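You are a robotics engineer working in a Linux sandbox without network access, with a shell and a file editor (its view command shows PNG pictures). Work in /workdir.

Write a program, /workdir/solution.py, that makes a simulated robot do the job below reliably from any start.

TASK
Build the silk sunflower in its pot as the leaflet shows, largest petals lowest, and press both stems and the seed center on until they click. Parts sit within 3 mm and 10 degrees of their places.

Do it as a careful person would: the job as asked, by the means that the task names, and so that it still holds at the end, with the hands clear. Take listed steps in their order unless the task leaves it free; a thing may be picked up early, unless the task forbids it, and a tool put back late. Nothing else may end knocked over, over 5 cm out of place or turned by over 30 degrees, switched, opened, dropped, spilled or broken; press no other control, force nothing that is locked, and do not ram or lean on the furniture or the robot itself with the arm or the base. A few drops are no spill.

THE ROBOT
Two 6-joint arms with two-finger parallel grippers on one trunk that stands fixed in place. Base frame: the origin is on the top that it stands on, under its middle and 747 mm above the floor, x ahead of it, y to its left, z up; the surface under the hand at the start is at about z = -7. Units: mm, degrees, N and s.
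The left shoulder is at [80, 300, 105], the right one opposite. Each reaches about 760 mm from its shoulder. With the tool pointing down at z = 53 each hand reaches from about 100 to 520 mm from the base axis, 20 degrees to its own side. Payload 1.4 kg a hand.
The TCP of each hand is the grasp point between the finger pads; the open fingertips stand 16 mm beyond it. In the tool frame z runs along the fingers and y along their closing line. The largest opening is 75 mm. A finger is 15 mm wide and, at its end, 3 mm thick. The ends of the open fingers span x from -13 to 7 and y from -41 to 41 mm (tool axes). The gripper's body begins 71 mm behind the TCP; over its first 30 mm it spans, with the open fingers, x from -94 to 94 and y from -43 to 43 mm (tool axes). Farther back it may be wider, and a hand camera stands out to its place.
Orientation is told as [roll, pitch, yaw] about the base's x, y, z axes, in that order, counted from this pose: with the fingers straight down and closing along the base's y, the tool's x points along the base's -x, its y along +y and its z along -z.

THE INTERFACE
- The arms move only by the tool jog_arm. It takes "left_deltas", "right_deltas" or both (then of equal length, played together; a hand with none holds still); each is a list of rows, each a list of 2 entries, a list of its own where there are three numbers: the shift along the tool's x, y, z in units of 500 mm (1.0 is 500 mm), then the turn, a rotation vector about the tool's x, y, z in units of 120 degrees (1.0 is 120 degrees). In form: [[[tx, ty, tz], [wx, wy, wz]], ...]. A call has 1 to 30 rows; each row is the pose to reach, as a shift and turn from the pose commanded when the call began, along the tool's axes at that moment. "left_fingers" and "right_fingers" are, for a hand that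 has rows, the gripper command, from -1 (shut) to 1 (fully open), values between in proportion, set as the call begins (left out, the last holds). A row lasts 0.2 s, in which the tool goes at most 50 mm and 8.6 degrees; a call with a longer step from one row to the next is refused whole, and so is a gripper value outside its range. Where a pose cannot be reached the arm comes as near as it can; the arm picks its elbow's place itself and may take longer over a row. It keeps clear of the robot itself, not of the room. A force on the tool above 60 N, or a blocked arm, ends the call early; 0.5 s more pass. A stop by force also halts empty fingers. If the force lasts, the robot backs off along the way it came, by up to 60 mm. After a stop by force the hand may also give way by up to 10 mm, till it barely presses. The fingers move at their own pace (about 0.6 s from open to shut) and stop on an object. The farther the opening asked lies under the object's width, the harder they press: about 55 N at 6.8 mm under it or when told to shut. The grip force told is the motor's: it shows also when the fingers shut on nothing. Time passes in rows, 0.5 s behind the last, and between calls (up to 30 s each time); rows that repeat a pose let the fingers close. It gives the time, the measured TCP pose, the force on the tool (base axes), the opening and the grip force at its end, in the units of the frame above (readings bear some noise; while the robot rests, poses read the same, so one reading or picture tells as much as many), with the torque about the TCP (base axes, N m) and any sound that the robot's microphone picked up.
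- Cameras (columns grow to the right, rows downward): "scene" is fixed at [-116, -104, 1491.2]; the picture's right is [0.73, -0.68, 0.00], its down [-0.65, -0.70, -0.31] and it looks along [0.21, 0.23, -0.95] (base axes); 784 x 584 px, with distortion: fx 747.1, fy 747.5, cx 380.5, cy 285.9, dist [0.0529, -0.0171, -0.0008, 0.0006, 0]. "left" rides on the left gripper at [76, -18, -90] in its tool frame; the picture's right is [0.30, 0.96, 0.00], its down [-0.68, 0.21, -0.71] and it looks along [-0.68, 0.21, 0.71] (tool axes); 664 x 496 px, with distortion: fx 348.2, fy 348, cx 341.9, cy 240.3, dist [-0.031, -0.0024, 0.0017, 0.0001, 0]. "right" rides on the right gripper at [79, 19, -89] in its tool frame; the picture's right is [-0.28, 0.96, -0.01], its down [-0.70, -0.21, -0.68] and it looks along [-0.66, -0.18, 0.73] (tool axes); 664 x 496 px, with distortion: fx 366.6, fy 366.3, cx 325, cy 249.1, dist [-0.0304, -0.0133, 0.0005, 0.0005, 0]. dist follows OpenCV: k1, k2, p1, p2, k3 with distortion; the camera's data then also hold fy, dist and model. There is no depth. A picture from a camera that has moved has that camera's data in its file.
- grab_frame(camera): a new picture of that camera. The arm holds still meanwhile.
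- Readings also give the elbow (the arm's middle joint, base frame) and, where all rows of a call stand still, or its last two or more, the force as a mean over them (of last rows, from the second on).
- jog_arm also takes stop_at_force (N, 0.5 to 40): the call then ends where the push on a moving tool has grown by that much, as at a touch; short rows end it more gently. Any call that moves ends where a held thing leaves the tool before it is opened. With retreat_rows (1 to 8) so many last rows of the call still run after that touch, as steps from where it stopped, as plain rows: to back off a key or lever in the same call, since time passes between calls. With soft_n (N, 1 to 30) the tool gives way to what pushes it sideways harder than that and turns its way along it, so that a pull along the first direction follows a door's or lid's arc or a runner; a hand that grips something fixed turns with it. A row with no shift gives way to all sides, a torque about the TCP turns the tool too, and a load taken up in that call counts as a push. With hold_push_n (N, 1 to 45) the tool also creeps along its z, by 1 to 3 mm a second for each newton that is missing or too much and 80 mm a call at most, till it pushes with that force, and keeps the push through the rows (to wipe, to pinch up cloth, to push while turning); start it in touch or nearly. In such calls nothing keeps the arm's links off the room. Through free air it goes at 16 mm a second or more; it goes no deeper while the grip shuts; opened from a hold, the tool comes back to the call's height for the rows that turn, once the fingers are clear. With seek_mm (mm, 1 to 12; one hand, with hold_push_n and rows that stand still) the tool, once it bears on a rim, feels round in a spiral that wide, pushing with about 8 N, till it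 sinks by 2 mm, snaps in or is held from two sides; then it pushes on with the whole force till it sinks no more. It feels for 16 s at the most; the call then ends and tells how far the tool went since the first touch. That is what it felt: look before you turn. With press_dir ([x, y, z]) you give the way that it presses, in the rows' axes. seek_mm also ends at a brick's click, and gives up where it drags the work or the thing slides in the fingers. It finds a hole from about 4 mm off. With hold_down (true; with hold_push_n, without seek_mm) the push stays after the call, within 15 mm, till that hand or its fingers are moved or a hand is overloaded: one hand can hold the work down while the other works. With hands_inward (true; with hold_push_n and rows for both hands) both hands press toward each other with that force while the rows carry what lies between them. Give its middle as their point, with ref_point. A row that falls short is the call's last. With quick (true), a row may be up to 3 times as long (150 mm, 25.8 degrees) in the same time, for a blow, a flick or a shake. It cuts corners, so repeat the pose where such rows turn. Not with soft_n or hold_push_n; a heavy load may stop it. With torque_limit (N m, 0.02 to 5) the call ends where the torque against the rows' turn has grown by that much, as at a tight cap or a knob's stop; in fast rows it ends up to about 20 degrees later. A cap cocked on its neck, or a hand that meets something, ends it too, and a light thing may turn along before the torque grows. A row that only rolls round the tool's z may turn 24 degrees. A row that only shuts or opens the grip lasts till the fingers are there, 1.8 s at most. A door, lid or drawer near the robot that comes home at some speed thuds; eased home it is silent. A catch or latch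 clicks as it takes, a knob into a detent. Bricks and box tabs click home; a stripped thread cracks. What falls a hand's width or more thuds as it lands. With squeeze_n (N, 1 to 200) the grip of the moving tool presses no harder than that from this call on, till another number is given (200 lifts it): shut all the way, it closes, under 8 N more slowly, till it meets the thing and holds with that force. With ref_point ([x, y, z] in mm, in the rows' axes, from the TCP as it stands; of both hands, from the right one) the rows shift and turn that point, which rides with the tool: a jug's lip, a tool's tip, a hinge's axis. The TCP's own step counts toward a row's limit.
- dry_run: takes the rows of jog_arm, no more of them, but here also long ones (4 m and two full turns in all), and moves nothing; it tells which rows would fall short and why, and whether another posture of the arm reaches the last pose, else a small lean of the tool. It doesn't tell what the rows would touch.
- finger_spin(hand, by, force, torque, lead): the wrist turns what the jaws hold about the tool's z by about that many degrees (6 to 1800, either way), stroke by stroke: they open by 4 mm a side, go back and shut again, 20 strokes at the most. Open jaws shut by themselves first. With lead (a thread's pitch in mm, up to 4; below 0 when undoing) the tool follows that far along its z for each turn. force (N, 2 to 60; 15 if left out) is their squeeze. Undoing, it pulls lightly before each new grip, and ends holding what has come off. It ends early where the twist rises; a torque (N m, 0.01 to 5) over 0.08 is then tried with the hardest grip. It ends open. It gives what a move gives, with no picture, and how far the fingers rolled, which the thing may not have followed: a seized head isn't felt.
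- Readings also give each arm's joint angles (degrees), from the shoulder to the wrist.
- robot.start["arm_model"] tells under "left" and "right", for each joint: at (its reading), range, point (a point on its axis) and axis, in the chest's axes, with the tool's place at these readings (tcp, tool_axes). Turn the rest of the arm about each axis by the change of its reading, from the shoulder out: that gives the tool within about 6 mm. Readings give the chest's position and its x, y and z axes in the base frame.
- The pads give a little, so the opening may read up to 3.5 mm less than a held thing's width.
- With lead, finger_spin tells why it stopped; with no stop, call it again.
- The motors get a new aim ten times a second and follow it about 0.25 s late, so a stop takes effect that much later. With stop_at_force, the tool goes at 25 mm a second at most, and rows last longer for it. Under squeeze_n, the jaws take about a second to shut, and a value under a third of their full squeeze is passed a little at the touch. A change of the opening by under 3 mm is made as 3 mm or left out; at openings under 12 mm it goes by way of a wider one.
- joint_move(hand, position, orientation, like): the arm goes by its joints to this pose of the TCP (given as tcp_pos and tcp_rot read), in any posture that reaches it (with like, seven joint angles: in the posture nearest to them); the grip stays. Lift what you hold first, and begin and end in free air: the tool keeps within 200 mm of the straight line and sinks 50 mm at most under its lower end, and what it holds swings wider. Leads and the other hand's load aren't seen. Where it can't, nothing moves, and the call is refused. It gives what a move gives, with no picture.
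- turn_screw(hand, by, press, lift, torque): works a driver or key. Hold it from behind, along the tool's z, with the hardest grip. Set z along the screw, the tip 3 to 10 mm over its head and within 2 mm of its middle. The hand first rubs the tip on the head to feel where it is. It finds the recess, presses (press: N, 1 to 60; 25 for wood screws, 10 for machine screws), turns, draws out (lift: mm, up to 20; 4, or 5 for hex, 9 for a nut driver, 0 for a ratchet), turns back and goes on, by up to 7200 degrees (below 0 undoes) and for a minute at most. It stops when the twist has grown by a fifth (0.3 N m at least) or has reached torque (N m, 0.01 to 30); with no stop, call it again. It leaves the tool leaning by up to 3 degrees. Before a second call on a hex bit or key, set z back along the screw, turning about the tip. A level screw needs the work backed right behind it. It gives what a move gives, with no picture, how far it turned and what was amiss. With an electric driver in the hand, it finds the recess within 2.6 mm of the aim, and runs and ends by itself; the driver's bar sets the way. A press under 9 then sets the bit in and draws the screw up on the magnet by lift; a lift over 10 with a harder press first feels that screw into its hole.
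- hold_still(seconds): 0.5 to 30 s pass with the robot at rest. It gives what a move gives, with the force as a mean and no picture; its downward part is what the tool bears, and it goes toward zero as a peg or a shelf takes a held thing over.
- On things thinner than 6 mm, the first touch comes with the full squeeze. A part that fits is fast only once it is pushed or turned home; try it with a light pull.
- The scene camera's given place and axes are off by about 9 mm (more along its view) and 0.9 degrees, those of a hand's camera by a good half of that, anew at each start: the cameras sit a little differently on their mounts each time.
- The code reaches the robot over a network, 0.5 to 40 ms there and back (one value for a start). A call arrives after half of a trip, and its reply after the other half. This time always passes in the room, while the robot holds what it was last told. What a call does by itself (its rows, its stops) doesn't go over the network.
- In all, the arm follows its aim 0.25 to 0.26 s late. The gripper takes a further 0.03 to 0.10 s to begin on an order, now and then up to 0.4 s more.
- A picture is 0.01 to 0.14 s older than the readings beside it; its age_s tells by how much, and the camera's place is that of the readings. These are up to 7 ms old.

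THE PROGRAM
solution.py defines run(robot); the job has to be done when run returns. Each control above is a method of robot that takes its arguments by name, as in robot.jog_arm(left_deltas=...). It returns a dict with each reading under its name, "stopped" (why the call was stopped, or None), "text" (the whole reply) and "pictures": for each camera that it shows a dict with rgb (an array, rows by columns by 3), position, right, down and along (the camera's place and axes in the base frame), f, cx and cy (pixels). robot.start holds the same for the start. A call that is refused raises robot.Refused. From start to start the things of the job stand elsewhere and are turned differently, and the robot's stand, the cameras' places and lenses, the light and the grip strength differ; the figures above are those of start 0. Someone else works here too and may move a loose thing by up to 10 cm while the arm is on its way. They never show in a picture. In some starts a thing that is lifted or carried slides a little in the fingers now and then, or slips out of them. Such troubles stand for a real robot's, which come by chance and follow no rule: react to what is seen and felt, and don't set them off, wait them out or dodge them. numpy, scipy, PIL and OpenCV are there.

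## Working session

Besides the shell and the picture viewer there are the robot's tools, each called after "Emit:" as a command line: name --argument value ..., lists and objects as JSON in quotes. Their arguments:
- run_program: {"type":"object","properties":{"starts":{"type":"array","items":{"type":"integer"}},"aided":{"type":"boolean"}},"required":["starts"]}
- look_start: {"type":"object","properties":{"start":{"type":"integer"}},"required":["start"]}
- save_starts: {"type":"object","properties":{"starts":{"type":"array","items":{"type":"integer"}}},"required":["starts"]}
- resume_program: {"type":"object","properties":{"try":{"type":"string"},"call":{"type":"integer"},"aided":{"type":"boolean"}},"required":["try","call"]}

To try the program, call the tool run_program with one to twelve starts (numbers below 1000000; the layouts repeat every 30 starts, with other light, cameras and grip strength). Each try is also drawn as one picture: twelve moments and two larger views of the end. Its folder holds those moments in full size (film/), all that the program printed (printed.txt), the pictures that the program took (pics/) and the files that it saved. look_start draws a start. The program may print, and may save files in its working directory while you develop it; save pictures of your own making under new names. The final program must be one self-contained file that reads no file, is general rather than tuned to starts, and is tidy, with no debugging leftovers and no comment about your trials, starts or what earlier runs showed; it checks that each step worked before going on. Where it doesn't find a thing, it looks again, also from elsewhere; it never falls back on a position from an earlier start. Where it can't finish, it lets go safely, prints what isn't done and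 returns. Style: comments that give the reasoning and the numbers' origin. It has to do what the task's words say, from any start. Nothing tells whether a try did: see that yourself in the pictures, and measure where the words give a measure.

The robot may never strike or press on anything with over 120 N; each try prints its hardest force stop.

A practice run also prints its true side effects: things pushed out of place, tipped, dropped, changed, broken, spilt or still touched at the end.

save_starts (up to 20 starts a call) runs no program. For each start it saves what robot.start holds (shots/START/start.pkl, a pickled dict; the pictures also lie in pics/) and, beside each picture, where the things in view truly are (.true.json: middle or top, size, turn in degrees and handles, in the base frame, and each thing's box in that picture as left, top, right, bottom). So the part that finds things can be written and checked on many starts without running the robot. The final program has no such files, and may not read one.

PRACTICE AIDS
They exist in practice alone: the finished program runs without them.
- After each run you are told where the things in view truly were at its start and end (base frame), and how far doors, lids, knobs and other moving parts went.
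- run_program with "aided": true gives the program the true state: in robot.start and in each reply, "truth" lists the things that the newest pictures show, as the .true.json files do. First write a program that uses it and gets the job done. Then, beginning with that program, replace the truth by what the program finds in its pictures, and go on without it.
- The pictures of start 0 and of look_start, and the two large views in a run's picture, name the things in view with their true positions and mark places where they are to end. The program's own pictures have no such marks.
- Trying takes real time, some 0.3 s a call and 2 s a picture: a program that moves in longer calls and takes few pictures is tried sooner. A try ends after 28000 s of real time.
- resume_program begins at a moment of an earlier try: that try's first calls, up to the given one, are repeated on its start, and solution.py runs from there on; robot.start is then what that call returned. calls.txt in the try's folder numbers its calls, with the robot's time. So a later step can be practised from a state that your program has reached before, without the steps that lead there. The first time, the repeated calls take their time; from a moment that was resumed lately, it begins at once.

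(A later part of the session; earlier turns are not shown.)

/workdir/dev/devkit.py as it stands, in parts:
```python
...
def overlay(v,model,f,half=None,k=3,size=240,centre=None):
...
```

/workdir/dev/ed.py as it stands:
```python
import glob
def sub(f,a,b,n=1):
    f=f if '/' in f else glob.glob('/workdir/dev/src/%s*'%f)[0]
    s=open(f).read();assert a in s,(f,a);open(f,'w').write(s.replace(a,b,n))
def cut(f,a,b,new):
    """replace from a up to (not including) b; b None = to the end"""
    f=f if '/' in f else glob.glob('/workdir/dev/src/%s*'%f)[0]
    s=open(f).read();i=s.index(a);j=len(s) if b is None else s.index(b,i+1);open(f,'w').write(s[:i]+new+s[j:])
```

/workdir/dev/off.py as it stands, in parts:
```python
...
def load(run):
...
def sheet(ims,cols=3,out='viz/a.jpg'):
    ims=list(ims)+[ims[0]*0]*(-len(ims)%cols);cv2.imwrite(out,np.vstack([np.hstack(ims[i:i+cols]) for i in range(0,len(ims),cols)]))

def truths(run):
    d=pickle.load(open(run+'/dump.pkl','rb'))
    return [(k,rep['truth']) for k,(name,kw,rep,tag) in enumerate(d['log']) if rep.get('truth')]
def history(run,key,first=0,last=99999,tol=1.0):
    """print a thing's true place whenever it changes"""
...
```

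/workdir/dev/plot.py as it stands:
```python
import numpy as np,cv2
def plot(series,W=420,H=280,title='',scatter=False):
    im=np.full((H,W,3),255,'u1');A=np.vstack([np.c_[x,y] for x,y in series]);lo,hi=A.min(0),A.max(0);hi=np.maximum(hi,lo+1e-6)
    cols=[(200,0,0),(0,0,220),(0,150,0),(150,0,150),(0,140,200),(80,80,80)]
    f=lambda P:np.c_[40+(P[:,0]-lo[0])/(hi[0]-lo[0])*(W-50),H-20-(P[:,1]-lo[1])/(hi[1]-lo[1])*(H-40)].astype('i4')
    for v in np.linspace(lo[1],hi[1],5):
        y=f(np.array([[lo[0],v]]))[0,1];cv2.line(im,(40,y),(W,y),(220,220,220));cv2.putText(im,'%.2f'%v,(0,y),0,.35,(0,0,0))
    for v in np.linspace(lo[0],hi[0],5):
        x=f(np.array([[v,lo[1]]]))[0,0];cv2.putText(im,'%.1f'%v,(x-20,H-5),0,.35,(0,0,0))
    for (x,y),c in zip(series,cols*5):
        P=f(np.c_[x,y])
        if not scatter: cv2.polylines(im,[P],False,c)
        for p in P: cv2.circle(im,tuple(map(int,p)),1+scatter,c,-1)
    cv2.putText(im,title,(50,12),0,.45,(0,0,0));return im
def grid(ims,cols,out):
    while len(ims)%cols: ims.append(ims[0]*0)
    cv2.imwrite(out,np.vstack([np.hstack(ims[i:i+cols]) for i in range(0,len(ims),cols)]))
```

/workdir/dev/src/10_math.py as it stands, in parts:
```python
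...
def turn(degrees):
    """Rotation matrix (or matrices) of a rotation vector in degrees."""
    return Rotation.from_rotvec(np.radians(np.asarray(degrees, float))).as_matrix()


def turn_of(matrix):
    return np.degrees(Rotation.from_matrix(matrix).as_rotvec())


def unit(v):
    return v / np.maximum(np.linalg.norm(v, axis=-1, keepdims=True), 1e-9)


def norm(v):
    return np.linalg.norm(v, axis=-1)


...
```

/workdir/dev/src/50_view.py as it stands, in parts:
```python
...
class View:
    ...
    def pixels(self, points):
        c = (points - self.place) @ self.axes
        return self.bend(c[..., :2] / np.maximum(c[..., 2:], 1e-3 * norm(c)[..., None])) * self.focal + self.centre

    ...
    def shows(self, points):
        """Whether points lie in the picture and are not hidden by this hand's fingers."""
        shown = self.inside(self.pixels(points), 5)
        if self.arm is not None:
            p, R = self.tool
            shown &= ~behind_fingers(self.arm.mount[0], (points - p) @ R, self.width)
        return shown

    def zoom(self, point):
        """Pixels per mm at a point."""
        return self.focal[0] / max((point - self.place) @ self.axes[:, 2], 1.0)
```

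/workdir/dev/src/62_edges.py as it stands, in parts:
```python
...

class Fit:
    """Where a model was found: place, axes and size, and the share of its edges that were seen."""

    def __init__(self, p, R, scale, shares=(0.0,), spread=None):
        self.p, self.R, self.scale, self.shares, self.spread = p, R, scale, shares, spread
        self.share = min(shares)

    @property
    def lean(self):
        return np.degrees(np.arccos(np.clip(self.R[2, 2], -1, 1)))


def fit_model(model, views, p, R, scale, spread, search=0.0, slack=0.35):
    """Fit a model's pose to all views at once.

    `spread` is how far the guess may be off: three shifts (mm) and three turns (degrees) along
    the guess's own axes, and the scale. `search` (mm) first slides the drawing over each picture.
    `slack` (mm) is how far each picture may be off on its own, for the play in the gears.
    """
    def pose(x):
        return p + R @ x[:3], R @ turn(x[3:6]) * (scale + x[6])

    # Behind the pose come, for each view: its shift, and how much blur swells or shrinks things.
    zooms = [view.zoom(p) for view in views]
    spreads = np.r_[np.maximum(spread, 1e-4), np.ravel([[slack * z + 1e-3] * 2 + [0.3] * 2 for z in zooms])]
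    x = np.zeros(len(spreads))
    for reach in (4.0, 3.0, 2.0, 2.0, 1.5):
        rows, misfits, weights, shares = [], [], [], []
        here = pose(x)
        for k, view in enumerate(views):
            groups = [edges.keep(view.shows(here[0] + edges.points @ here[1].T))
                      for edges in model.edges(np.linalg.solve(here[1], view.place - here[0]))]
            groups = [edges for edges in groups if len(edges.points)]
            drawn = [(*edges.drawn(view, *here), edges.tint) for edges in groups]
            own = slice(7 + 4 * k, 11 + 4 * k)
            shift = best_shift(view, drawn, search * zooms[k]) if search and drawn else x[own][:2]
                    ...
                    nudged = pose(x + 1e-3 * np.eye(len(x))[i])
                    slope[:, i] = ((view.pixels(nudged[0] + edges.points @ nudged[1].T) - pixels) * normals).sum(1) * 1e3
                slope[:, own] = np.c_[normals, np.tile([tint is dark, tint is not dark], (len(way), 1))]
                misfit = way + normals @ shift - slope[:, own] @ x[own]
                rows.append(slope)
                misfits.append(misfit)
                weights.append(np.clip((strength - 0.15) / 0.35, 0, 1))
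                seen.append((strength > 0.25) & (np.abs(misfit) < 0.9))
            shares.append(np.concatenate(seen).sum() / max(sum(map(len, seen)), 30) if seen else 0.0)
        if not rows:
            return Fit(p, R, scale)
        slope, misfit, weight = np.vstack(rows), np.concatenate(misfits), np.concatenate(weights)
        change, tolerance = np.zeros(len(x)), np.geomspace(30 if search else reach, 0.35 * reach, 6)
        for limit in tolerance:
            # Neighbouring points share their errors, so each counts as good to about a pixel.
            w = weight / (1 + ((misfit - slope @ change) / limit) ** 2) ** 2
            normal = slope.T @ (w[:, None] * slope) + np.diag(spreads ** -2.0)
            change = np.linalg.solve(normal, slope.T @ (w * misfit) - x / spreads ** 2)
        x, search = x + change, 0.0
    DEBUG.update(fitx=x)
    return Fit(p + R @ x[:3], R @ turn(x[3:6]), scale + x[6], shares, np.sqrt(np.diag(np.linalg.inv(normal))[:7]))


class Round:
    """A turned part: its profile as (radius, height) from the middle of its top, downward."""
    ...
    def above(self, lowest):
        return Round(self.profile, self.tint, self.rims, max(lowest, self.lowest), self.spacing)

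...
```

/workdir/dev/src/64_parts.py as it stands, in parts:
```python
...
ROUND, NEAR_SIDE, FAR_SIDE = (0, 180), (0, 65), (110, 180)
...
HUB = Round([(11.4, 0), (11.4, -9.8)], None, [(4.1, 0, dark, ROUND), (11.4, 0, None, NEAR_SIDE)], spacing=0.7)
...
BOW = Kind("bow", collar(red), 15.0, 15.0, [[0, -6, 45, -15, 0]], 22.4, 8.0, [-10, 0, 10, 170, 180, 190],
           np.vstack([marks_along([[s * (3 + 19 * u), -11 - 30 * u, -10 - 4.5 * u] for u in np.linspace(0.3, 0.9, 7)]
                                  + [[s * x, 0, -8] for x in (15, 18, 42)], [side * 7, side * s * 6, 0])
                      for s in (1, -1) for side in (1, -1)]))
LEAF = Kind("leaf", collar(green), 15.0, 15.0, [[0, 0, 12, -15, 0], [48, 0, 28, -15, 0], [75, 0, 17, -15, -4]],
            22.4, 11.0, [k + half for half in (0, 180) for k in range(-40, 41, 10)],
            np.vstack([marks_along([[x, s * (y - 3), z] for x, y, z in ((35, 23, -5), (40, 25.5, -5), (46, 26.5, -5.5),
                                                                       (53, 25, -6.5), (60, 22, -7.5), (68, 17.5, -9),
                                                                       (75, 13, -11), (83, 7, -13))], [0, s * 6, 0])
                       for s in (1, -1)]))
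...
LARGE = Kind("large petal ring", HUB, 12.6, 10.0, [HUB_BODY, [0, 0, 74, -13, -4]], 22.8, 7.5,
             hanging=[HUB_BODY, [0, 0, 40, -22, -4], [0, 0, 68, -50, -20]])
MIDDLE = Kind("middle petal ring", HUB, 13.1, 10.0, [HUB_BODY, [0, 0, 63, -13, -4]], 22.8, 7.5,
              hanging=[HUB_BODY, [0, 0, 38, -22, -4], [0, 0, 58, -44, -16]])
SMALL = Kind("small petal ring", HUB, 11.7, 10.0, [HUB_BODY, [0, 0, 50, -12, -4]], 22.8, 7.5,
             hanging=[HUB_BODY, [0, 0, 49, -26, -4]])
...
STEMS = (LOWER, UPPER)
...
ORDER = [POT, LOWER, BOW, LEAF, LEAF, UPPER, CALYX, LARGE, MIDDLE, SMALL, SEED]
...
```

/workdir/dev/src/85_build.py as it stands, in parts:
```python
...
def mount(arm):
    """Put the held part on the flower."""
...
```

View /workdir/viz/a.jpg

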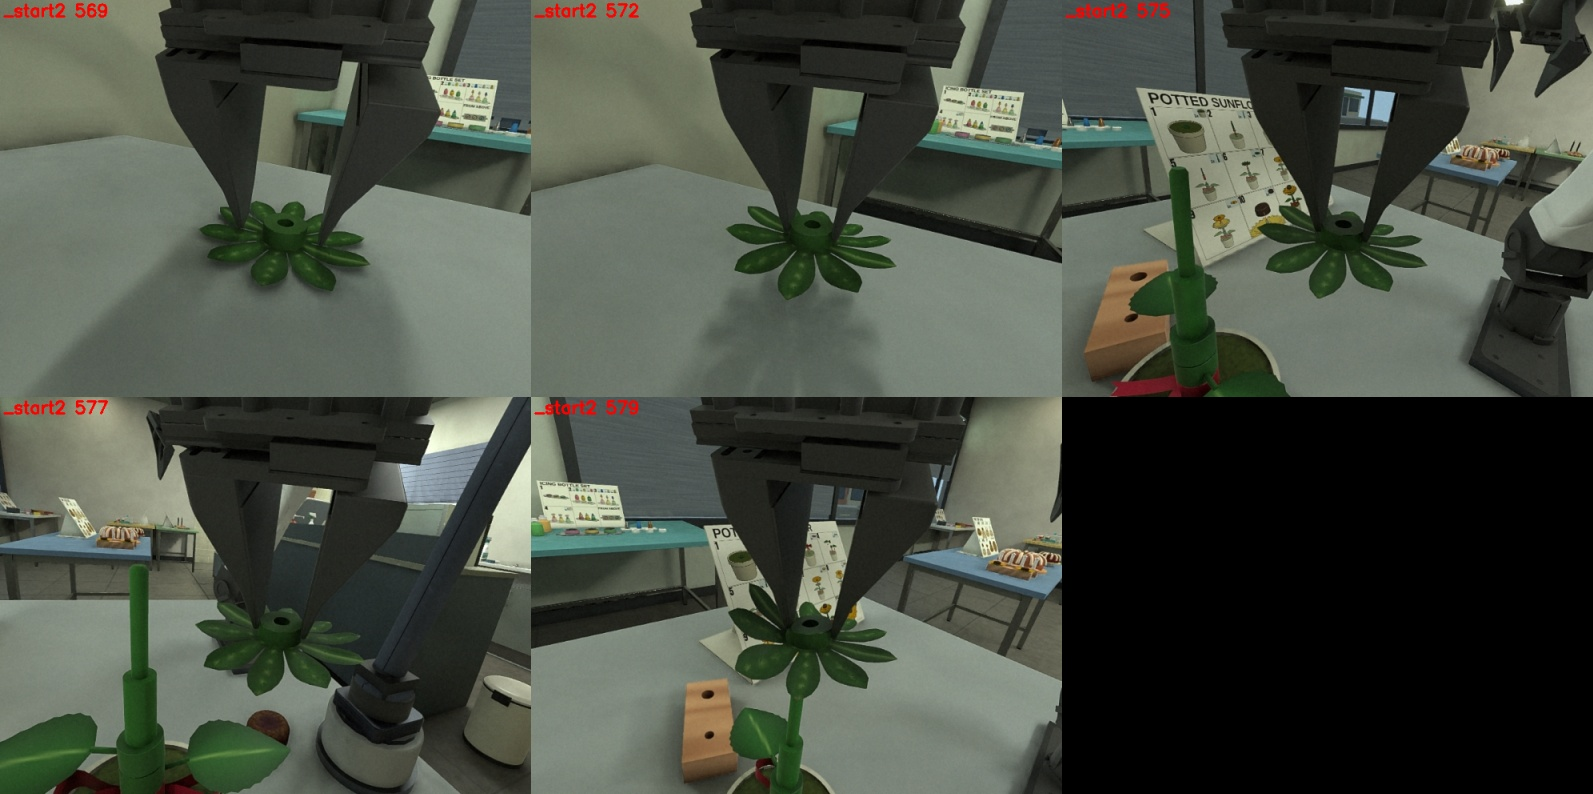

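```bash
cd /workdir && cat > /tmp/h.py <<'E'
exec(open('/workdir/dev/off.py').read())
def carries(run):
    rig,V,d=load(run);out=[];notes=[l for l in open(run+'/notes.txt')]
    kind=None;seen=set()
    for l in notes:
        if ' score ' in l: kind=[k for k in ORDER if l.startswith(k.name)][0];new=True
        if 'fit#' in l and kind and new:
            i=int(l.split('#')[1].split()[0]);call,vi,p,R,s,spread,a,k,prof,low=d['fits'][i]
            if spread[4]==1.5 and spread[0]==0.8:
                v=V[vi[0]];P,Q=v.tool;views=[]
                for w in V[vi[0]:]:
                    if w.arm is not v.arm or abs(w.width-v.width)>3: break
                    views.append(w)
                out.append((kind,Q.T@(p-P),Q.T@R,s,views));new=False
    return out
if __name__=='__main__':
  for r in sys.argv[1:]:
    for kind,p,R,s,views in carries('runs/021_start'+r):
        o=[]
        for v in views[:5]:
            P,Q=v.tool;f=fit_model(kind.model,[v],P+Q@p,Q@R,s,[6,6,6,8,8,0,0],4.0,0.0)
            ray=unit(p-v.arm.mount[0]);side=unit(np.cross(ray,R[:,2]));A=np.stack([ray,side,np.cross(side,ray)],1)
            o.append('%.2f %5.1f %4.1f %4.1f r%3.0f%3.0f'%(f.share,*((Q.T@(f.p-P)-p)@A),*turn_of(R.T@Q.T@f.R)[:2]))
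        print(r,kind.name[:6].ljust(6),'%2.0f'%np.degrees(np.arctan2(-R[0,2],-R[2,2])),' | '.join(o))
E
python3 /tmp/h.py 2 24 28 3
```

```text
2 lower  15 0.87   5.0 -1.8 -1.0 r -1  2 | 0.98   1.9 -1.8  0.4 r -0  1 | 0.91   5.1 -1.2 -1.0 r -0  2 | 0.96   3.0 -1.0  0.1 r  0  1
2 bow    40 0.55   2.3 -1.1  3.1 r -0  4 | 0.64   1.6 -1.1  1.5 r  0  5 | 0.62   1.7 -1.1  1.5 r  0  5 | 0.59   3.2 -1.0  1.5 r -0  4 | 0.64   0.5 -1.2  1.5 r  0  7
2 leaf   15 0.97   0.8  0.2 -0.2 r -0  0 | 0.97   0.1  0.2 -0.1 r -0  0 | 0.99   0.3  0.2 -0.1 r -0 -0 | 0.97   0.2  0.2 -0.1 r -0  0
2 leaf   20 1.00   1.3 -0.0 -0.3 r  0  0 | 0.99   1.2 -0.0 -0.3 r  0  0 | 1.00   1.5 -0.2 -0.1 r  0  2 | 1.00   1.6 -0.2 -0.1 r -0  2
2 upper  25 1.00   1.6 -0.1 -0.4 r -0  0 | 1.00   2.6 -0.2 -0.5 r -0  1 | 0.95   1.0 -0.1 -0.5 r -0 -0 | 1.00   1.1 -0.2 -0.6 r -0 -0
2 calyx  25 0.90   2.8 -1.5  0.7 r -1 -2 | 0.93   0.7 -1.4  0.9 r -1 -0 | 0.96   2.4 -1.3  0.9 r -2 -2 | 0.87  -0.2 -2.3 -0.5 r -8 -0
2 large  35 0.70  -0.7 -0.6  0.9 r  3 -0
24 lower  15 0.93   2.8 -0.5 -0.4 r  1  2 | 1.00   1.2 -0.6  0.2 r  0  1 | 0.95   1.3 -0.6  0.1 r  0  1 | 1.00   1.7 -0.8  0.1 r  0  1
24 bow    20 0.88  -0.1 -1.1  1.1 r -1 -0 | 0.87   0.6 -1.1  1.0 r -1 -0 | 0.86  -0.2 -1.0  1.1 r -1 -0 | 0.87   0.2 -1.1  1.1 r -1 -0
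24 leaf   15 0.94  -0.6 -0.7  0.3 r  0 -0 | 0.98   0.4 -0.7  0.2 r -0 -0 | 0.95  -0.2 -0.7  0.2 r -0 -0 | 0.98  -0.3 -0.7  0.3 r -0 -0
24 leaf   24 0.83  -0.9 -0.5 -0.3 r  0 -0 | 0.82  -0.5 -0.5 -0.3 r  0 -0 | 0.77  -2.8 -0.6 -0.2 r  1  1 | 0.83  -1.3 -0.5 -0.2 r  0  0
24 upper  30 1.00   1.1 -0.9 -0.4 r -0  0 | 1.00   1.5 -0.9 -0.5 r -0  1 | 0.98   1.7 -0.9 -0.5 r -0  1 | 0.96   0.5 -0.9 -0.1 r -0  0
24 calyx  36 0.94   1.5 -1.5  1.0 r -0 -0 | 0.89   0.8 -1.5  1.1 r  0  0 | 0.94   0.7 -1.4  1.0 r -0 -0 | 0.92   2.2 -1.4  1.0 r -1 -1
24 large  40 0.66   7.5 -0.3  0.4 r -3 -2 | 0.61   4.4 -0.4  0.6 r -1 -1 | 0.72   7.5 -0.7  0.3 r -3 -2 | 0.66   6.3  0.0  0.6 r -2 -2 | 0.66   7.4 -0.4  0.4 r -2 -2
28 lower  15 0.98   1.6 -0.5 -0.3 r -0  1 | 0.99   1.7 -0.5 -0.4 r -0  1 | 0.87   0.7 -0.1  0.2 r  0  1 | 0.88   2.2 -0.5 -0.5 r -0  1
28 bow    25 0.87   0.9  0.4  1.1 r -2 -0 | 0.87   1.0  0.5  1.1 r -2 -0 | 0.81   1.1  0.5  1.1 r -2  0 | 0.86   0.7  0.5  1.1 r -2  0
28 leaf   40 0.83  -0.1 -0.2 -0.4 r  0 -1 | 0.88  -0.4 -0.2 -0.3 r  0 -0 | 0.87  -0.4 -0.2 -0.4 r  0 -0 | 0.87  -0.5 -0.2 -0.4 r  0 -0
28 leaf   20 0.97   0.6  0.6 -0.2 r -0 -0 | 0.88   0.2  0.6 -0.1 r  0 -0 | 0.96   0.8  0.6 -0.2 r -0 -1 | 0.97   0.7  0.6 -0.2 r -0 -0
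28 upper  30 0.96   1.0  0.7 -1.2 r -0 -1 | 0.87   1.1  0.8 -0.7 r -0 -0 | 1.00   0.7  0.9 -0.7 r -0 -0 | 1.00   0.8  0.8 -0.7 r -0 -0
28 calyx  30 0.84  -0.7 -0.5 -0.2 r  0 -2 | 0.87   0.7 -0.5 -0.1 r -0 -1 | 0.94   2.7 -0.5 -0.1 r -0 -2 | 0.84  -1.0 -0.5 -0.1 r -1 -1
28 large  35 0.69   6.1 -0.1  0.7 r -2 -2 | 0.66   3.4  0.4  0.8 r -3 -2 | 0.68   5.1 -0.0  0.8 r -2 -1 | 0.64   2.6 -0.4  0.7 r -3 -1
28 middle 35 0.70   6.9 -0.3  0.3 r -1 -2 | 0.67   7.7 -0.5  0.2 r -1 -3 | 0.69   6.5 -0.1  0.3 r -1 -2 | 0.63   4.3 -1.2  0.3 r -3 -2
3 lower  20 0.97   1.6 -0.1 -0.1 r -0  1 | 0.99   2.6 -0.0 -0.4 r -0  1 | 0.69   1.0 -1.8 -0.6 r -2  0 | 0.93   3.3 -0.5 -0.2 r -1  2
3 seed c 15 0.93   0.4  0.3  0.1 r  0  0
3 bow    35 0.71   0.5  0.4 -0.2 r  1  6 | 0.62   0.6  0.4 -0.2 r  1  6
```

```bash
cd /workdir && grep -v "spot v\|press" runs/021_start3/notes.txt | cut -c1-110 | sed 's/scale.*//' | grep -A12 -m2 "^bow"; grep -v "spot v\|press" runs/021_start3/notes.txt | tail -22 | cut -c1-100; cat > /tmp/a.py <<'E'
exec(open('/workdir/dev/off.py').read())
def fitims(run,ids):
    out=[]
    for i in ids:
        im=cv2.imread(run+'/fits%d.jpg'%(i//48));j=i%48;out.append(im[j//8*200:j//8*200+200,j%8*200:j%8*200+200])
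    return out
import re
L=open('runs/021_start3/notes.txt').read().split('\n');i=[k for k,l in enumerate(L) if l.startswith('bow')][0];n=int(re.findall(r'#(\d+)',L[i+1])[0])
sheet(fitims('runs/021_start3',range(n-2,n+6))+fitims('runs/021_start2',[64,65,66,67,68,70,76,77]),8)
E
python3 /tmp/a.py; sed -n '/^def fitims/,/return out/p' /tmp/a.py >> dev/off.py
```

```text
bow right score 4.9 lean 35 yaw 298
      fit#73 [234] shares [0.85] moved [-0.51 -0.26  0.08] turn [-0.  0.  0.] 
      fit#74 [247] shares [0.41] moved [ 0.48  0.25 -0.  ] turn [-0. -0.  0.] 
Trouble: the bow is not where it was 247
      fit#75 [253] shares [0.86] moved [0.21 0.93 1.8 ] turn [-0.1 -0.2 -0. ] 
      fit#76 [255] shares [0.86 0.85] moved [-0.18 -0.02  0.24] turn [-0.4 -0.1 -0. ] 
bow right score 4.9 lean 35 yaw 299
      fit#77 [257] shares [0.84] moved [-0.61  0.43 -0.12] turn [-0.  0.  0.] 
      fit#78 [267] shares [0.48] moved [ 0.24  0.49 -0.11] turn [-0. -0.  0.] 
Trouble: the bow is not where it was 267
      fit#79 [272] shares [0.85] moved [0.64 0.99 1.37] turn [-0.  -0.1  0. ] 
      fit#80 [274] shares [0.85 0.9 ] moved [ 0.42  0.26 -0.01] turn [-0.2 -0.1  0. ] 
bow right score 4.9 lean 35 yaw 299
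      fit#81 [276] shares [0.83] moved [-1.01 -0.47  0.07] turn [-0.1  0.   0. ] 
      fit#82 [286] shares [0.43] moved [-0.12  0.06  0.02] turn [-0. -0.  0.] 
Trouble: the bow is not where it was 286
      fit#83 [291] shares [0.84] moved [-2.38  0.7   1.52] turn [-0.1  0.  -0. ] 
      fit#84 [293] shares [0.84 0.88] moved [ 0.01 -0.09  0.24] turn [-0.1  0.  -0. ] 
bow right score 4.9 lean 35 yaw 299
      fit#113 [433] shares [0.82] moved [-0.83  0.87 -0.23] turn [-0.  0.  0.] scale 0.979
      fit#114 [444] shares [0.45] moved [ 0.2   0.44 -0.08] turn [-0. -0.  0.] scale 0.979
Trouble: the bow is not where it was 444
      fit#115 [449] shares [0.87] moved [-2.49  0.07  1.48] turn [-0.1 -0.1 -0. ] scale 0.979
      fit#116 [451] shares [0.87 0.8 ] moved [ 0.68  0.05 -0.36] turn [-0.1 -0.   0. ] scale 0.979
bow right score 4.9 lean 35 yaw 302
      fit#117 [453] shares [0.87] moved [-0.14 -0.06  0.05] turn [-0.  0.  0.] scale 0.979
      fit#118 [462] shares [0.47] moved [ 0.27 -0.02  0.17] turn [-0. -0.  0.] scale 0.979
Trouble: the bow is not where it was 462
      fit#119 [467] shares [0.86] moved [-1.23 -0.39  1.61] turn [-0.3  0.1  0. ] scale 0.979
      fit#120 [469] shares [0.85 0.83] moved [ 0.21 -0.23 -0.18] turn [-0.3 -0.1 -0. ] scale 0.979
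bow right score 4.9 lean 35 yaw 302
      fit#121 [471] shares [0.88] moved [-0.2  0.  -0. ] turn [-0.  0.  0.] scale 0.979
      fit#122 [482] shares [0.5] moved [0.09 0.17 0.03] turn [-0. -0.  0.] scale 0.979
      fit#123 [485] shares [0.66] moved [-0.33 -0.09  0.  ] turn [-0.1  0.5  0. ] scale 0.979
      fit#124 [485] shares [0.74] moved [-0.34  0.06 -0.09] turn [ 0.1  5.8 -0. ] scale 0.979
      fit#125 [485] shares [0.74] moved [-0.63  0.49 -0.08] turn [ 0.1 -1.8  0. ] scale 0.979
      fit#126 [485] shares [0.66] moved [-0.18 -0.21  0.2 ] turn [-0.2  8.5  0. ] scale 0.979
      fit#127 [485] shares [0.45] moved [-2.11  3.16  1.27] turn [-0.2  1.2  0. ] scale 0.979
      fit#128 [485] shares [0.4] moved [-1.76  2.    3.4 ] turn [-0.3 -1.3 -0. ] scale 0.979
      fit#129 [487] shares [0.97] moved [ 0.37 -0.88 -1.32] turn [ 0.4 -0.2  0. ] scale 0.979
Trouble: no clear way for the arm 487
```

View /workdir/viz/a.jpg

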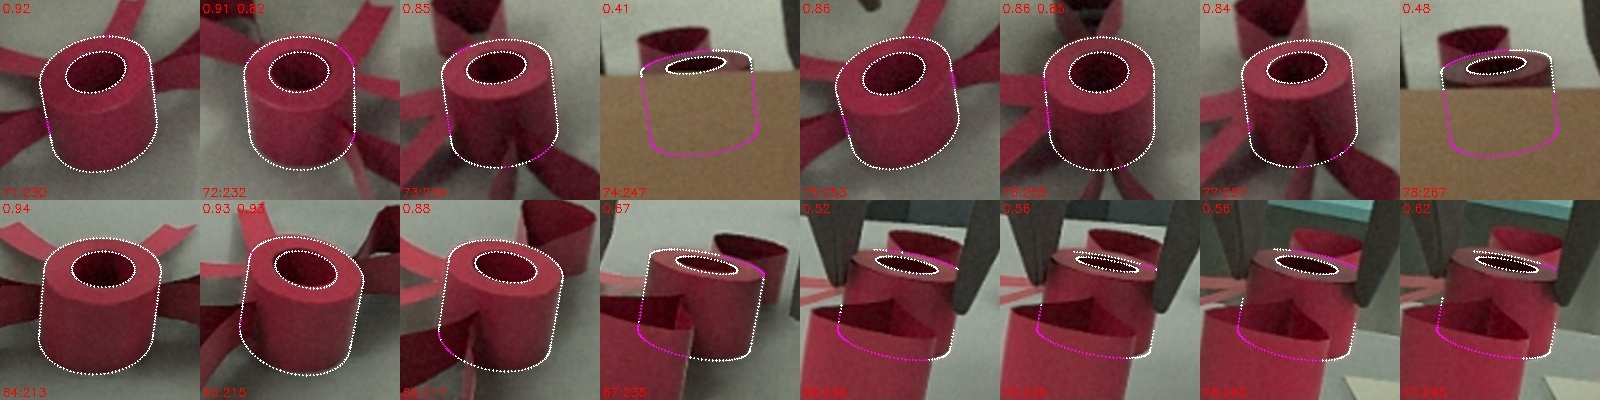

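```bash
cd /workdir/dev && python3 - <<'E'
from ed import *
sub('62','''def fit_model(model, views, p, R, scale, spread, search=0.0, slack=0.35):''','''def fit_model(model, views, p, R, scale, spread, search=0.0, slack=0.35, axes=np.eye(3)):''')
sub('62','''three shifts (mm) and three turns (degrees) along
    the guess's own axes, and the scale.''','''three shifts along `axes` (mm), three turns about
    its own axes (degrees), and the scale.''')
sub('62','''        return p + R @ x[:3], R @ turn(x[3:6]) * (scale + x[6])''','''        return p + axes @ x[:3], R @ turn(x[3:6]) * (scale + x[6])''')
sub('62','''    return Fit(p + R @ x[:3], R @ turn(x[3:6]), scale + x[6], shares, np.sqrt(np.diag(np.linalg.inv(normal))[:7]))''','''    return Fit(p + axes @ x[:3], R @ turn(x[3:6]), scale + x[6], shares, hits)''')
sub('62','''        rows, misfits, weights, shares = [], [], [], []''','''        rows, misfits, weights, shares, hits = [], [], [], [], 0''')
sub('62','''            shares.append(np.concatenate(seen).sum() / max(sum(map(len, seen)), 30) if seen else 0.0)''','''            shares.append(sum(map(np.sum, seen)) / max(sum(map(len, seen)), 30))
            hits += sum(map(np.sum, seen))''')
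cut('62','class Fit:','def fit_model','''class Fit:
    """Where a model was found: place, axes and size, and the share and number of its edge points seen."""

    def __init__(self, p, R, scale, shares=(0.0,), hits=0):
        self.p, self.R, self.scale, self.shares, self.hits = p, R, scale, shares, hits
        self.share = min(shares)


''')
E
cd ..; grep -n "\.spread\|fit\.lean" dev/src/*.py; cat > /tmp/h2.py <<'E'
exec(open('/tmp/h.py').read().split("if __name__")[0])
def col(t): return Round([(11.2, 0), (11.2, -14.95)], t, [(6.05, 0, dark, ROUND),(11.2,0,None,NEAR_SIDE)], spacing=0.7)
M={BOW:col(red).above(-7),LEAF:col(green),LARGE:HUB.above(-5),MIDDLE:HUB.above(-5)}
ims=[]
for r in sys.argv[1:]:
    for kind,p,R,s,views in carries('runs/021_start'+r):
        o=[];m=M.get(kind,kind.model)
        if kind in STEMS: continue
        for v in views[:4]:
            P,Q=v.tool;ray=unit(p-v.arm.mount[0]);side=unit(np.cross(ray,R[:,2]));A=np.stack([ray,side,np.cross(side,ray)],1)
            f=fit_model(m,[v],P+Q@p,Q@R,s,[.2,3,3,5,5,0,.01],4.0,0.0,Q@A)
            o.append('%.2f %3d %4.1f %4.1f r%3.0f%3.0f'%(f.share,f.hits,*((Q.T@(f.p-P)-p)@A)[1:],*turn_of(R.T@Q.T@f.R)[:2]))
            if v in (views[0],views[min(3,len(views)-1)]) and kind is not LEAF: ims.append(overlay(v,m,f,half=45,size=260))
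        print(r.ljust(2),kind.name[:6].ljust(6),'%2.0f'%np.degrees(np.arctan2(-R[0,2],-R[2,2])),' | '.join(o))
sheet(ims,6)
E
python3 /tmp/h2.py 2 24 28 3
```

```text
2  bow    40 0.79  89 -1.0  3.2 r  1  1 | 0.80  90 -1.0  1.6 r  0  1 | 0.80  90 -1.0  1.7 r  1  1 | 0.80  90 -1.1  1.7 r  0  1
2  leaf   15 0.97 145  0.2 -0.1 r  0  1 | 0.99 146  0.2 -0.0 r  0  1 | 0.99 145  0.2 -0.0 r -0  1 | 0.95 141  0.2 -0.1 r -0  0
2  leaf   20 0.99 154 -0.1 -0.2 r -0  0 | 0.97 152 -0.0 -0.2 r  0  1 | 0.95 147 -0.2  0.0 r -0  2 | 0.97 151 -0.2 -0.0 r -0  2
2  calyx  25 0.90  89 -1.5  0.7 r -1 -1 | 0.93  92 -1.4  0.9 r -1 -0 | 0.95  95 -1.4  0.9 r -2 -1 | 0.85  89 -2.4 -0.5 r -7 -1
2  large  35 0.64  65 -1.0  1.0 r  2 -0
24 bow    20 0.92  98 -1.2  1.2 r -0 -0 | 0.93 100 -1.1  1.0 r -0 -1 | 0.89  95 -1.1  1.1 r -0 -0 | 0.92  98 -1.1  1.2 r -0 -0
24 leaf   15 0.94 145 -0.8  0.3 r -0  1 | 0.93 146 -0.8  0.2 r -1 -0 | 0.94 146 -0.7  0.3 r -0  1 | 0.96 148 -0.7  0.3 r -0 -0
24 leaf   24 0.82 122 -0.5 -0.2 r  1  0 | 0.82 119 -0.5 -0.3 r  0 -0 | 0.72 107 -0.6 -0.2 r  0  0 | 0.85 124 -0.6 -0.2 r  0  0
24 calyx  36 0.91  96 -1.5  1.0 r  0 -0 | 0.89  93 -1.5  1.1 r  1  0 | 0.92  96 -1.5  1.0 r -0 -1 | 0.90  94 -1.5  1.0 r -1 -1
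24 large  40 0.57  52  0.4  0.6 r -1 -1 | 0.54  49 -0.3  0.6 r -1 -0 | 0.68  62 -0.8  0.2 r -3 -2 | 0.67  62 -0.7  0.3 r -3 -2
28 bow    25 0.79  93  0.4  1.1 r -2  0 | 0.83  97  0.5  1.1 r -2  0 | 0.74  86  0.5  1.1 r -2  1 | 0.90 105  0.4  1.1 r -1  0
28 leaf   40 0.85 136 -0.2 -0.3 r  0  0 | 0.90 144 -0.2 -0.3 r  0  0 | 0.89 141 -0.1 -0.3 r -0  0 | 0.89 142 -0.1 -0.3 r  0  0
28 leaf   20 0.95 142  0.6 -0.1 r -0 -0 | 0.90 134  0.6 -0.0 r -0  0 | 0.87 130  0.6 -0.2 r -0 -1 | 0.94 140  0.6 -0.1 r -0  0
28 calyx  30 0.80  79 -0.5 -0.2 r  0 -2 | 0.86  84 -0.4 -0.2 r  2 -3 | 0.93  92 -0.5 -0.1 r -0 -1 | 0.84  83 -0.5 -0.1 r -1 -1
28 large  35 0.65  62  0.3  0.7 r -1 -1 | 0.58  55  0.5  0.8 r -2 -1 | 0.66  62  0.3  0.8 r -2 -0 | 0.64  61 -0.1  0.7 r -3 -1
28 middle 35 0.63  61  0.5  0.1 r  0 -2 | 0.63  62 -0.2  0.1 r -1 -2 | 0.64  63  0.5  0.1 r  0 -1 | 0.55  54 -0.0  0.0 r -1 -2
3  seed c 15 0.93  98  0.3  0.1 r  0  0
3  bow    35 0.82  92  0.2 -0.0 r -0  0 | 0.79  89  0.5 -0.1 r -0 -0
```

View /workdir/viz/a.jpg

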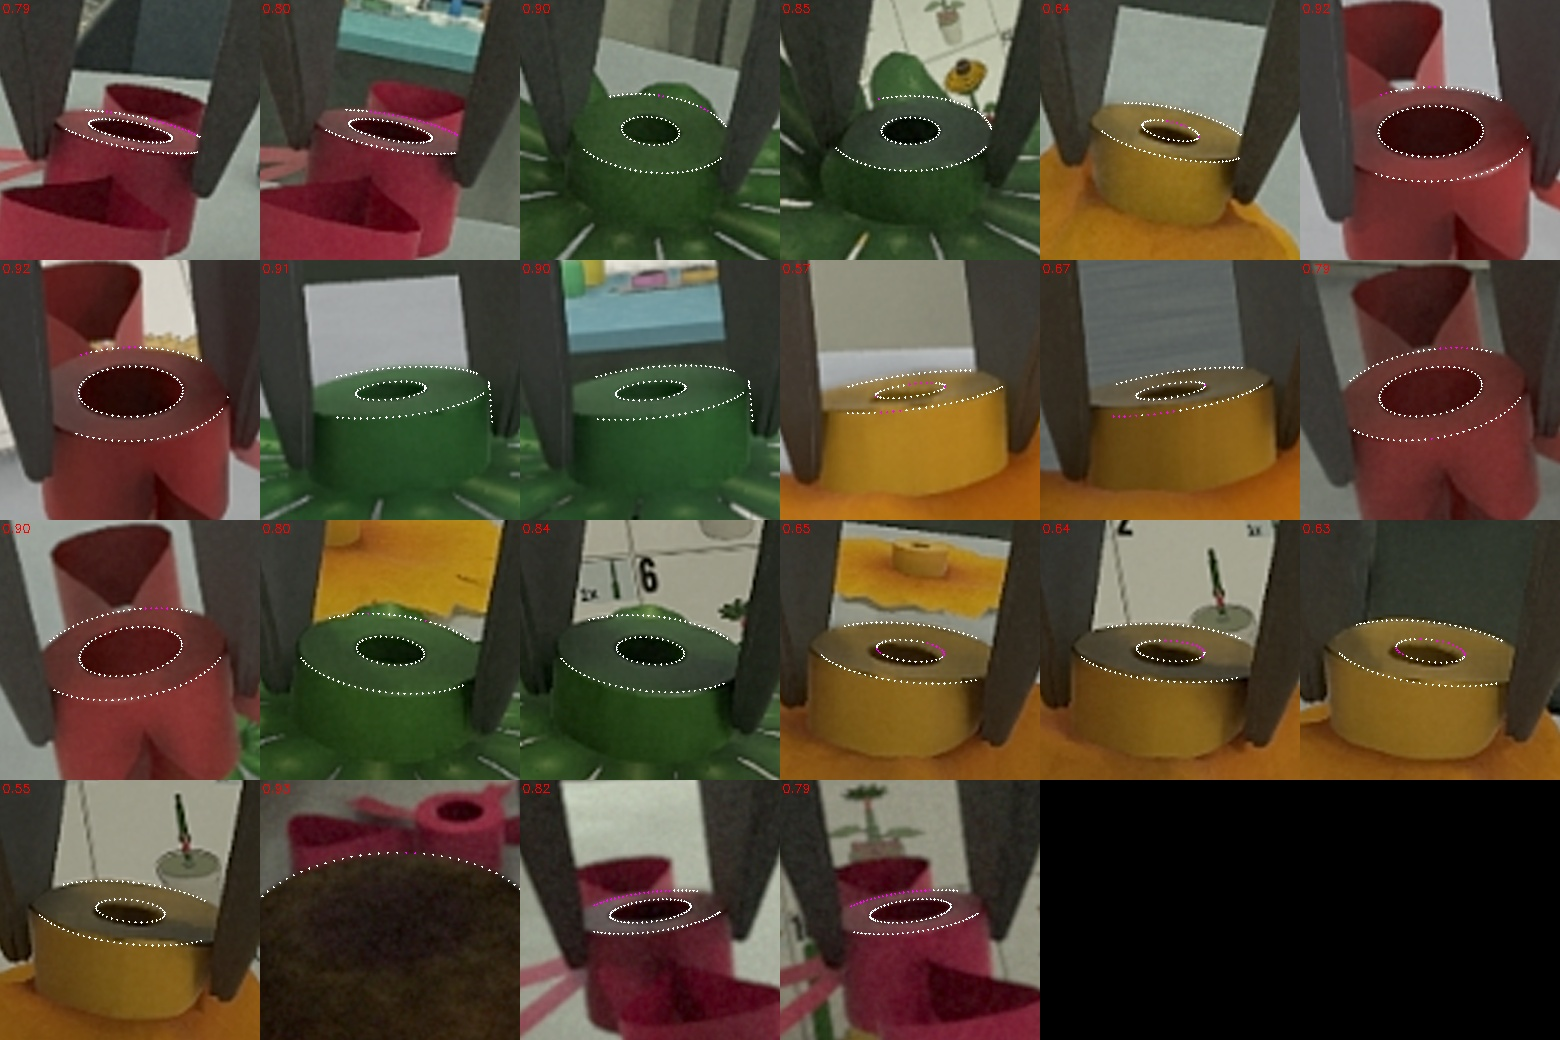

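```bash
cd /workdir; cat > /tmp/h2.py <<'E'
exec(open('/tmp/h.py').read().split("if __name__")[0])
C=[c for r in ('2','24','28') for c in carries('runs/021_start'+r) if c[0] in (LARGE,MIDDLE,SMALL)]
for rad,dz,hole,low in [(11.4,0,4.1,-5),(11.4,-.3,4.1,-5),(11.4,-.5,4.1,-5),(11.4,-.7,4.1,-5),(11.7,-.5,4.1,-5),(11.4,-.5,4.1,-20),(11.7,-.5,4.1,-20)]:
    m=Round([(rad,0),(rad,-10.1)],None,[(hole,dz,dark,ROUND),(rad,0,None,NEAR_SIDE)],low,.7);o=[]
    for kind,p,R,s,views in C:
        for v in views[:4]:
            P,Q=v.tool;ray=unit(p-v.arm.mount[0]);side=unit(np.cross(ray,R[:,2]));A=np.stack([ray,side,np.cross(side,ray)],1)
            f=fit_model(m,[v],P+Q@p,Q@R,s,[.2,3,3,5,5,0,.01],4.0,0.0,Q@A)
            o.append([f.share,*((Q.T@(f.p-P)-p)@A)[1:],*turn_of(R.T@Q.T@f.R)[:2],(f.scale-s)*100])
    print(rad,dz,hole,low,np.mean(o,0),np.std(o,0))
E
python3 /tmp/h2.py
```

```text
11.4 0 4.1 -5 [ 0.62 -0.05  0.47 -1.2  -1.06 -0.03] [0.05 0.51 0.32 1.45 0.56 0.07]
11.4 -0.3 4.1 -5 [ 0.78 -0.11  0.45 -0.98 -1.08 -0.01] [0.04 0.34 0.3  1.29 0.53 0.05]
11.4 -0.5 4.1 -5 [ 0.88 -0.29  0.5  -0.81 -0.76  0.04] [0.05 0.25 0.29 1.21 0.43 0.07]
11.4 -0.7 4.1 -5 [ 0.95 -0.36  0.58 -0.61 -0.49  0.06] [0.04 0.26 0.28 1.02 0.42 0.07]
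11.7 -0.5 4.1 -5 [ 0.89 -0.3   0.51 -0.75 -0.29  0.  ] [0.05 0.25 0.28 1.27 0.37 0.06]
11.4 -0.5 4.1 -20 [ 0.79 -0.46  0.53 -1.14 -0.92 -0.68] [0.05 0.26 0.3  1.37 0.47 0.64]
11.7 -0.5 4.1 -20 [ 0.77 -0.5   0.54 -1.04 -0.47 -0.78] [0.05 0.41 0.31 1.39 0.46 0.62]
```

```bash
cd /workdir; sed -i 's/for rad,dz,hole,low in .*/for rad,dz,hole,low in [(11.6,-.8,4.1,-5),(11.6,-1.0,4.1,-5),(11.6,-1.2,4.1,-5),(11.8,-1,4.1,-5),(11.6,-1,4.1,-8),(11.6,-1,4.1,-20)]:/' /tmp/h2.py; python3 /tmp/h2.py
cat > /tmp/h3.py <<'E'
exec(open('/workdir/dev/off.py').read())
# ring hubs on the table: two-view fits
for r in ('2','24','28'):
    run='runs/021_start'+r;rig,V,d=load(run);L=open(run+'/notes.txt').read().split('\n')
    for k,l in enumerate(L):
        if ' score ' in l and ('ring' in l or 'calyx' in l):
            i=int(L[k-1].split('#')[1].split()[0]);call,vi,p,R,s,spread,a,kw,prof,low=d['fits'][i];o=[]
            for rad,dz,h in ((11.4,0,9.8),(11.6,-1,9.8),(11.6,-1,10.5),(11.4,-1,10.5),(11.6,-1,11)):
                m=Round([(rad,0),(rad,-h)],None,[(4.1,dz,dark,ROUND),(rad,0,None,NEAR_SIDE)],low,.7)
                f=fit_model(m,[V[j] for j in vi],p,R,s,spread,*a);o.append('%s z%.1f'%(np.round(f.shares,2),f.p[2]))
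            print(r,l[:6],*o)
E
python3 /tmp/h3.py
```

```text
11.6 -0.8 4.1 -5 [ 0.93 -0.39  0.64 -0.39 -0.16  0.03] [0.05 0.26 0.28 1.03 0.47 0.06]
11.6 -1.0 4.1 -5 [ 0.88 -0.43  0.77 -0.38  0.18  0.  ] [0.06 0.26 0.33 1.2  1.01 0.05]
11.6 -1.2 4.1 -5 [ 0.82 -0.42  0.84 -0.7   0.5  -0.07] [0.08 0.3  0.38 1.14 1.24 0.06]
11.8 -1 4.1 -5 [ 0.89 -0.41  0.78 -0.46  0.63  0.01] [0.07 0.26 0.33 1.04 0.85 0.06]
11.6 -1 4.1 -8 [ 0.88 -0.43  0.77 -0.38  0.18  0.  ] [0.06 0.26 0.33 1.2  1.01 0.05]
11.6 -1 4.1 -20 [ 0.8  -0.5   0.78 -0.83  0.39 -0.23] [0.06 0.32 0.33 1.02 1.01 0.33]
2 calyx  [0.95 0.93] z5.7 [0.74 0.7 ] z5.5 [0.73 0.71] z5.5 [0.74 0.72] z5.7 [0.73 0.69] z5.5
2 large  [0.97 0.99] z9.1 [0.86 0.87] z8.8 [0.87 0.89] z8.8 [0.84 0.89] z9.2 [0.85 0.82] z8.9
24 calyx  [0.98 0.94] z1.4 [0.74 0.7 ] z1.2 [0.75 0.68] z1.2 [0.76 0.71] z1.4 [0.75 0.7 ] z1.2
24 large  [0.99 1.  ] z3.9 [0.85 0.87] z3.4 [0.83 0.82] z3.5 [0.85 0.8 ] z4.0 [0.8  0.83] z3.5
28 calyx  [0.93 0.97] z6.7 [0.76 0.78] z6.4 [0.76 0.78] z6.4 [0.74 0.79] z6.7 [0.75 0.79] z6.4
28 large  [0.97 0.99] z10.2 [0.85 0.86] z9.6 [0.88 0.79] z9.7 [0.87 0.81] z10.4 [0.81 0.82] z9.7
28 middle [0.95 0.93] z15.0 [0.83 0.82] z14.8 [0.84 0.85] z15.0 [0.83 0.84] z15.2 [0.77 0.82] z15.0
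28 middle [0.96 0.94] z10.1 [0.86 0.78] z9.8 [0.87 0.87] z9.7 [0.86 0.83] z10.1 [0.81 0.77] z9.8
```

```bash
cd /workdir; grep -A14 "slipped" runs/021_start2/notes.txt | cut -c1-250; cat > /tmp/a.py <<'E'
exec(open('/workdir/dev/off.py').read())
run='runs/021_start2';history(run,'large',690)
rig,V,d=load(run);t=[t for t in truths(run)[-1][1] if 'large' in t['name']][0];c=np.array(t['centre']);print(t)
W=[v for v in V if v.call>709 and v.arm and v.shows(c[None])[0]];W.sort(key=lambda v:norm(v.place-c));ims=[]
for v in W[:4]+[v for v in V if v.call>709 and not v.arm][:1]:
    x,y=v.pixels(c).astype(int);h=int(110*v.zoom(c));im=cv2.getRectSubPix(v.rgb,(2*h,2*h),(float(x),float(y)))[::-1,::-1,::-1];ims.append(cv2.resize(im,(320,320),interpolation=cv2.INTER_CUBIC))
sheet(ims,5)
E
python3 /tmp/a.py
```

```text
The large petal ring slipped out of the fingers.
   spot v174 l small(254,429)1.00/0.9 small(346,251)0.79/1.0 small(39,146)0.71/0.4
   spot v175 l small(251,426)0.88/0.7 small(349,251)0.78/1.0
   spot v176 S small(256,431)0.99/1.0 middl(31,131)0.99/0.9 small(351,284)0.62/1.0
   spot v177 r 
   spot v178 l small(349,259)0.81/0.9
   spot v179 S middl(31,131)0.99/0.9 small(256,431)0.99/1.0 small(351,264)0.83/1.0
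   spot v180 l small(254,426)0.89/0.7 small(349,271)0.65/0.5
   spot v181 l small(254,424)0.87/0.6 small(351,259)0.80/1.0
   spot v182 S small(256,431)0.99/1.0 middl(31,134)0.99/0.9 small(351,269)0.89/1.0
   spot v183 l small(354,251)0.82/1.0
   spot v184 l middl(349,259)0.79/1.0 small(254,429)0.70/0.4
   spot v185 S middl(31,131)0.99/0.9 small(256,431)0.99/1.0 small(351,269)0.86/1.0
   spot v186 r seed (89,-49)0.90/0.9
   spot v187 l middl(351,254)0.81/1.0 stem (384,46)0.72/0.3
690 large petal ri [354.0, 253.0, -4.0] [151.0, 144.0, 19.0] -85.0 [-12.0, 3.0]
704 large petal ri [355.0, 255.0, -4.0] [151.0, 144.0, 19.0] -83.0 [-12.0, 4.0]
705 large petal ri [351.0, 255.0, 22.0] [151.0, 144.0, 19.0] -83.0 [-8.0, 51.0]
707 large petal ri [359.0, 253.0, 9.0] [151.0, 144.0, 19.0] -82.0 [-18.0, 35.0]
{'name': 'large petal ring', 'centre': [359.0, 253.0, 9.0], 'size': [151.0, 144.0, 19.0], 'yaw': -82.0, 'tilt': 3, 'foot_top_z': [-18.0, 35.0]}
```

View /workdir/viz/a.jpg

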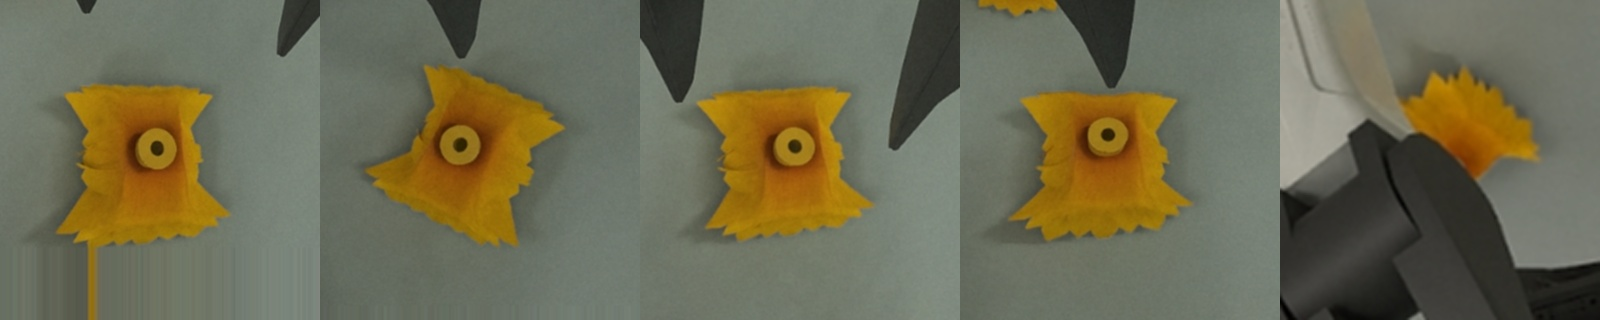

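```bash
cd /workdir; cat > solution.py <<'E'
def run(robot):
    Z=[[[0,0,0],[0,0,0]]]
    def go(n,**k):
        r=robot.jog_arm(right_deltas=Z*n,**k);t=[t for t in r['truth'] if 'bow' in t['name']][0]
        print(k,t['centre'],t['yaw'],t['tilt'],r['right_gripper_width'],r['right_grasp_force'],r['right_force'],r['right_tcp_pos'])
    go(3,right_fingers=-1,squeeze_n=8)
    go(3,right_fingers=-1,squeeze_n=3)
    go(5,right_fingers=-1,squeeze_n=1)
    go(7,right_fingers=0.05)
    go(7,right_fingers=0.05)
E
```

```text
(no output)
```

Emit:
resume_program --try "021_start24" --call 261 --aided true

```text
start 24: the program ran to its end; ended at 420 s after 5 calls; force stops 0; side effects: sf bow is still touched; picture: runs/022_start24/film.png
truly, at the start (base frame, mm): weighted cream planter middle [263.0, -206.0, 26.0], turned 26.0 degrees; red bow collar middle [187.0, -576.0, 0.0], turned -45.0 degrees; silk leaf middle [283.0, -429.0, 0.0], turned -25.0 degrees; silk leaf middle [434.0, -478.0, 0.0], turned -98.0 degrees; green calyx middle [492.0, -87.0, -4.0], turned 72.0 degrees; large petal ring middle [325.0, 8.0, -3.0], turned -100.0 degrees; middle petal ring middle [573.0, 84.0, -2.0], turned -95.0 degrees; small petal ring middle [64.0, -132.0, -3.0], turned 38.0 degrees; long lower stem middle [306.0, -308.0, 47.0], turned 26.0 degrees; thick upper stem middle [375.0, -308.0, 45.0], turned 127.0 degrees; brown seed center middle [366.0, -658.0, 2.0], turned -9.0 degrees; stem block middle [340.0, -308.0, 10.0], turned -90.0 degrees
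truly, at the end (base frame, mm): weighted cream planter middle [262.0, -213.0, 26.0], turned 26.0 degrees; red bow collar middle [259.0, -228.0, 75.0], turned -10.0 degrees; silk leaf middle [283.0, -429.0, 0.0], turned -25.0 degrees; silk leaf middle [434.0, -478.0, 0.0], turned -98.0 degrees; green calyx middle [492.0, -87.0, -4.0], turned 72.0 degrees; large petal ring middle [325.0, 8.0, -3.0], turned -100.0 degrees; middle petal ring middle [573.0, 84.0, -2.0], turned -95.0 degrees; small petal ring middle [64.0, -132.0, -3.0], turned 38.0 degrees; long lower stem middle [262.0, -213.0, 81.0], turned 55.0 degrees; thick upper stem middle [375.0, -308.0, 45.0], turned 127.0 degrees; brown seed center middle [366.0, -658.0, 2.0], turned -9.0 degrees; stem block middle [340.0, -308.0, 10.0], turned -90.0 degrees; leaflet middle [630.0, -376.0, 117.0], turned -91.0 degrees
{'right_fingers': -1, 'squeeze_n': 8} [260.0, -221.0, 75.0] -15.0 0 22.3 8.1 [-0.9, 1.5, 1.3] [259.6, -209.7, 87.6]
{'right_fingers': -1, 'squeeze_n': 3} [260.0, -221.0, 75.0] -15.0 0 22.6 5.8 [0.9, 1.1, 1.6] [259.6, -209.7, 87.6]
{'right_fingers': -1, 'squeeze_n': 1} [260.0, -221.0, 75.0] -15.0 0 22.6 5.7 [3.1, 0.7, 2.4] [259.6, -209.5, 87.6]
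{'right_fingers': 0.05} [259.0, -228.0, 75.0] -10.0 0 39.6 0.1 [-0.6, 0.1, 0.2] [260.2, -208.8, 87.7]
{'right_fingers': 0.05} [259.0, -228.0, 75.0] -10.0 0 39.6 0.3 [-0.9, 1.3, 0.0] [260.2, -208.8, 87.7]
```

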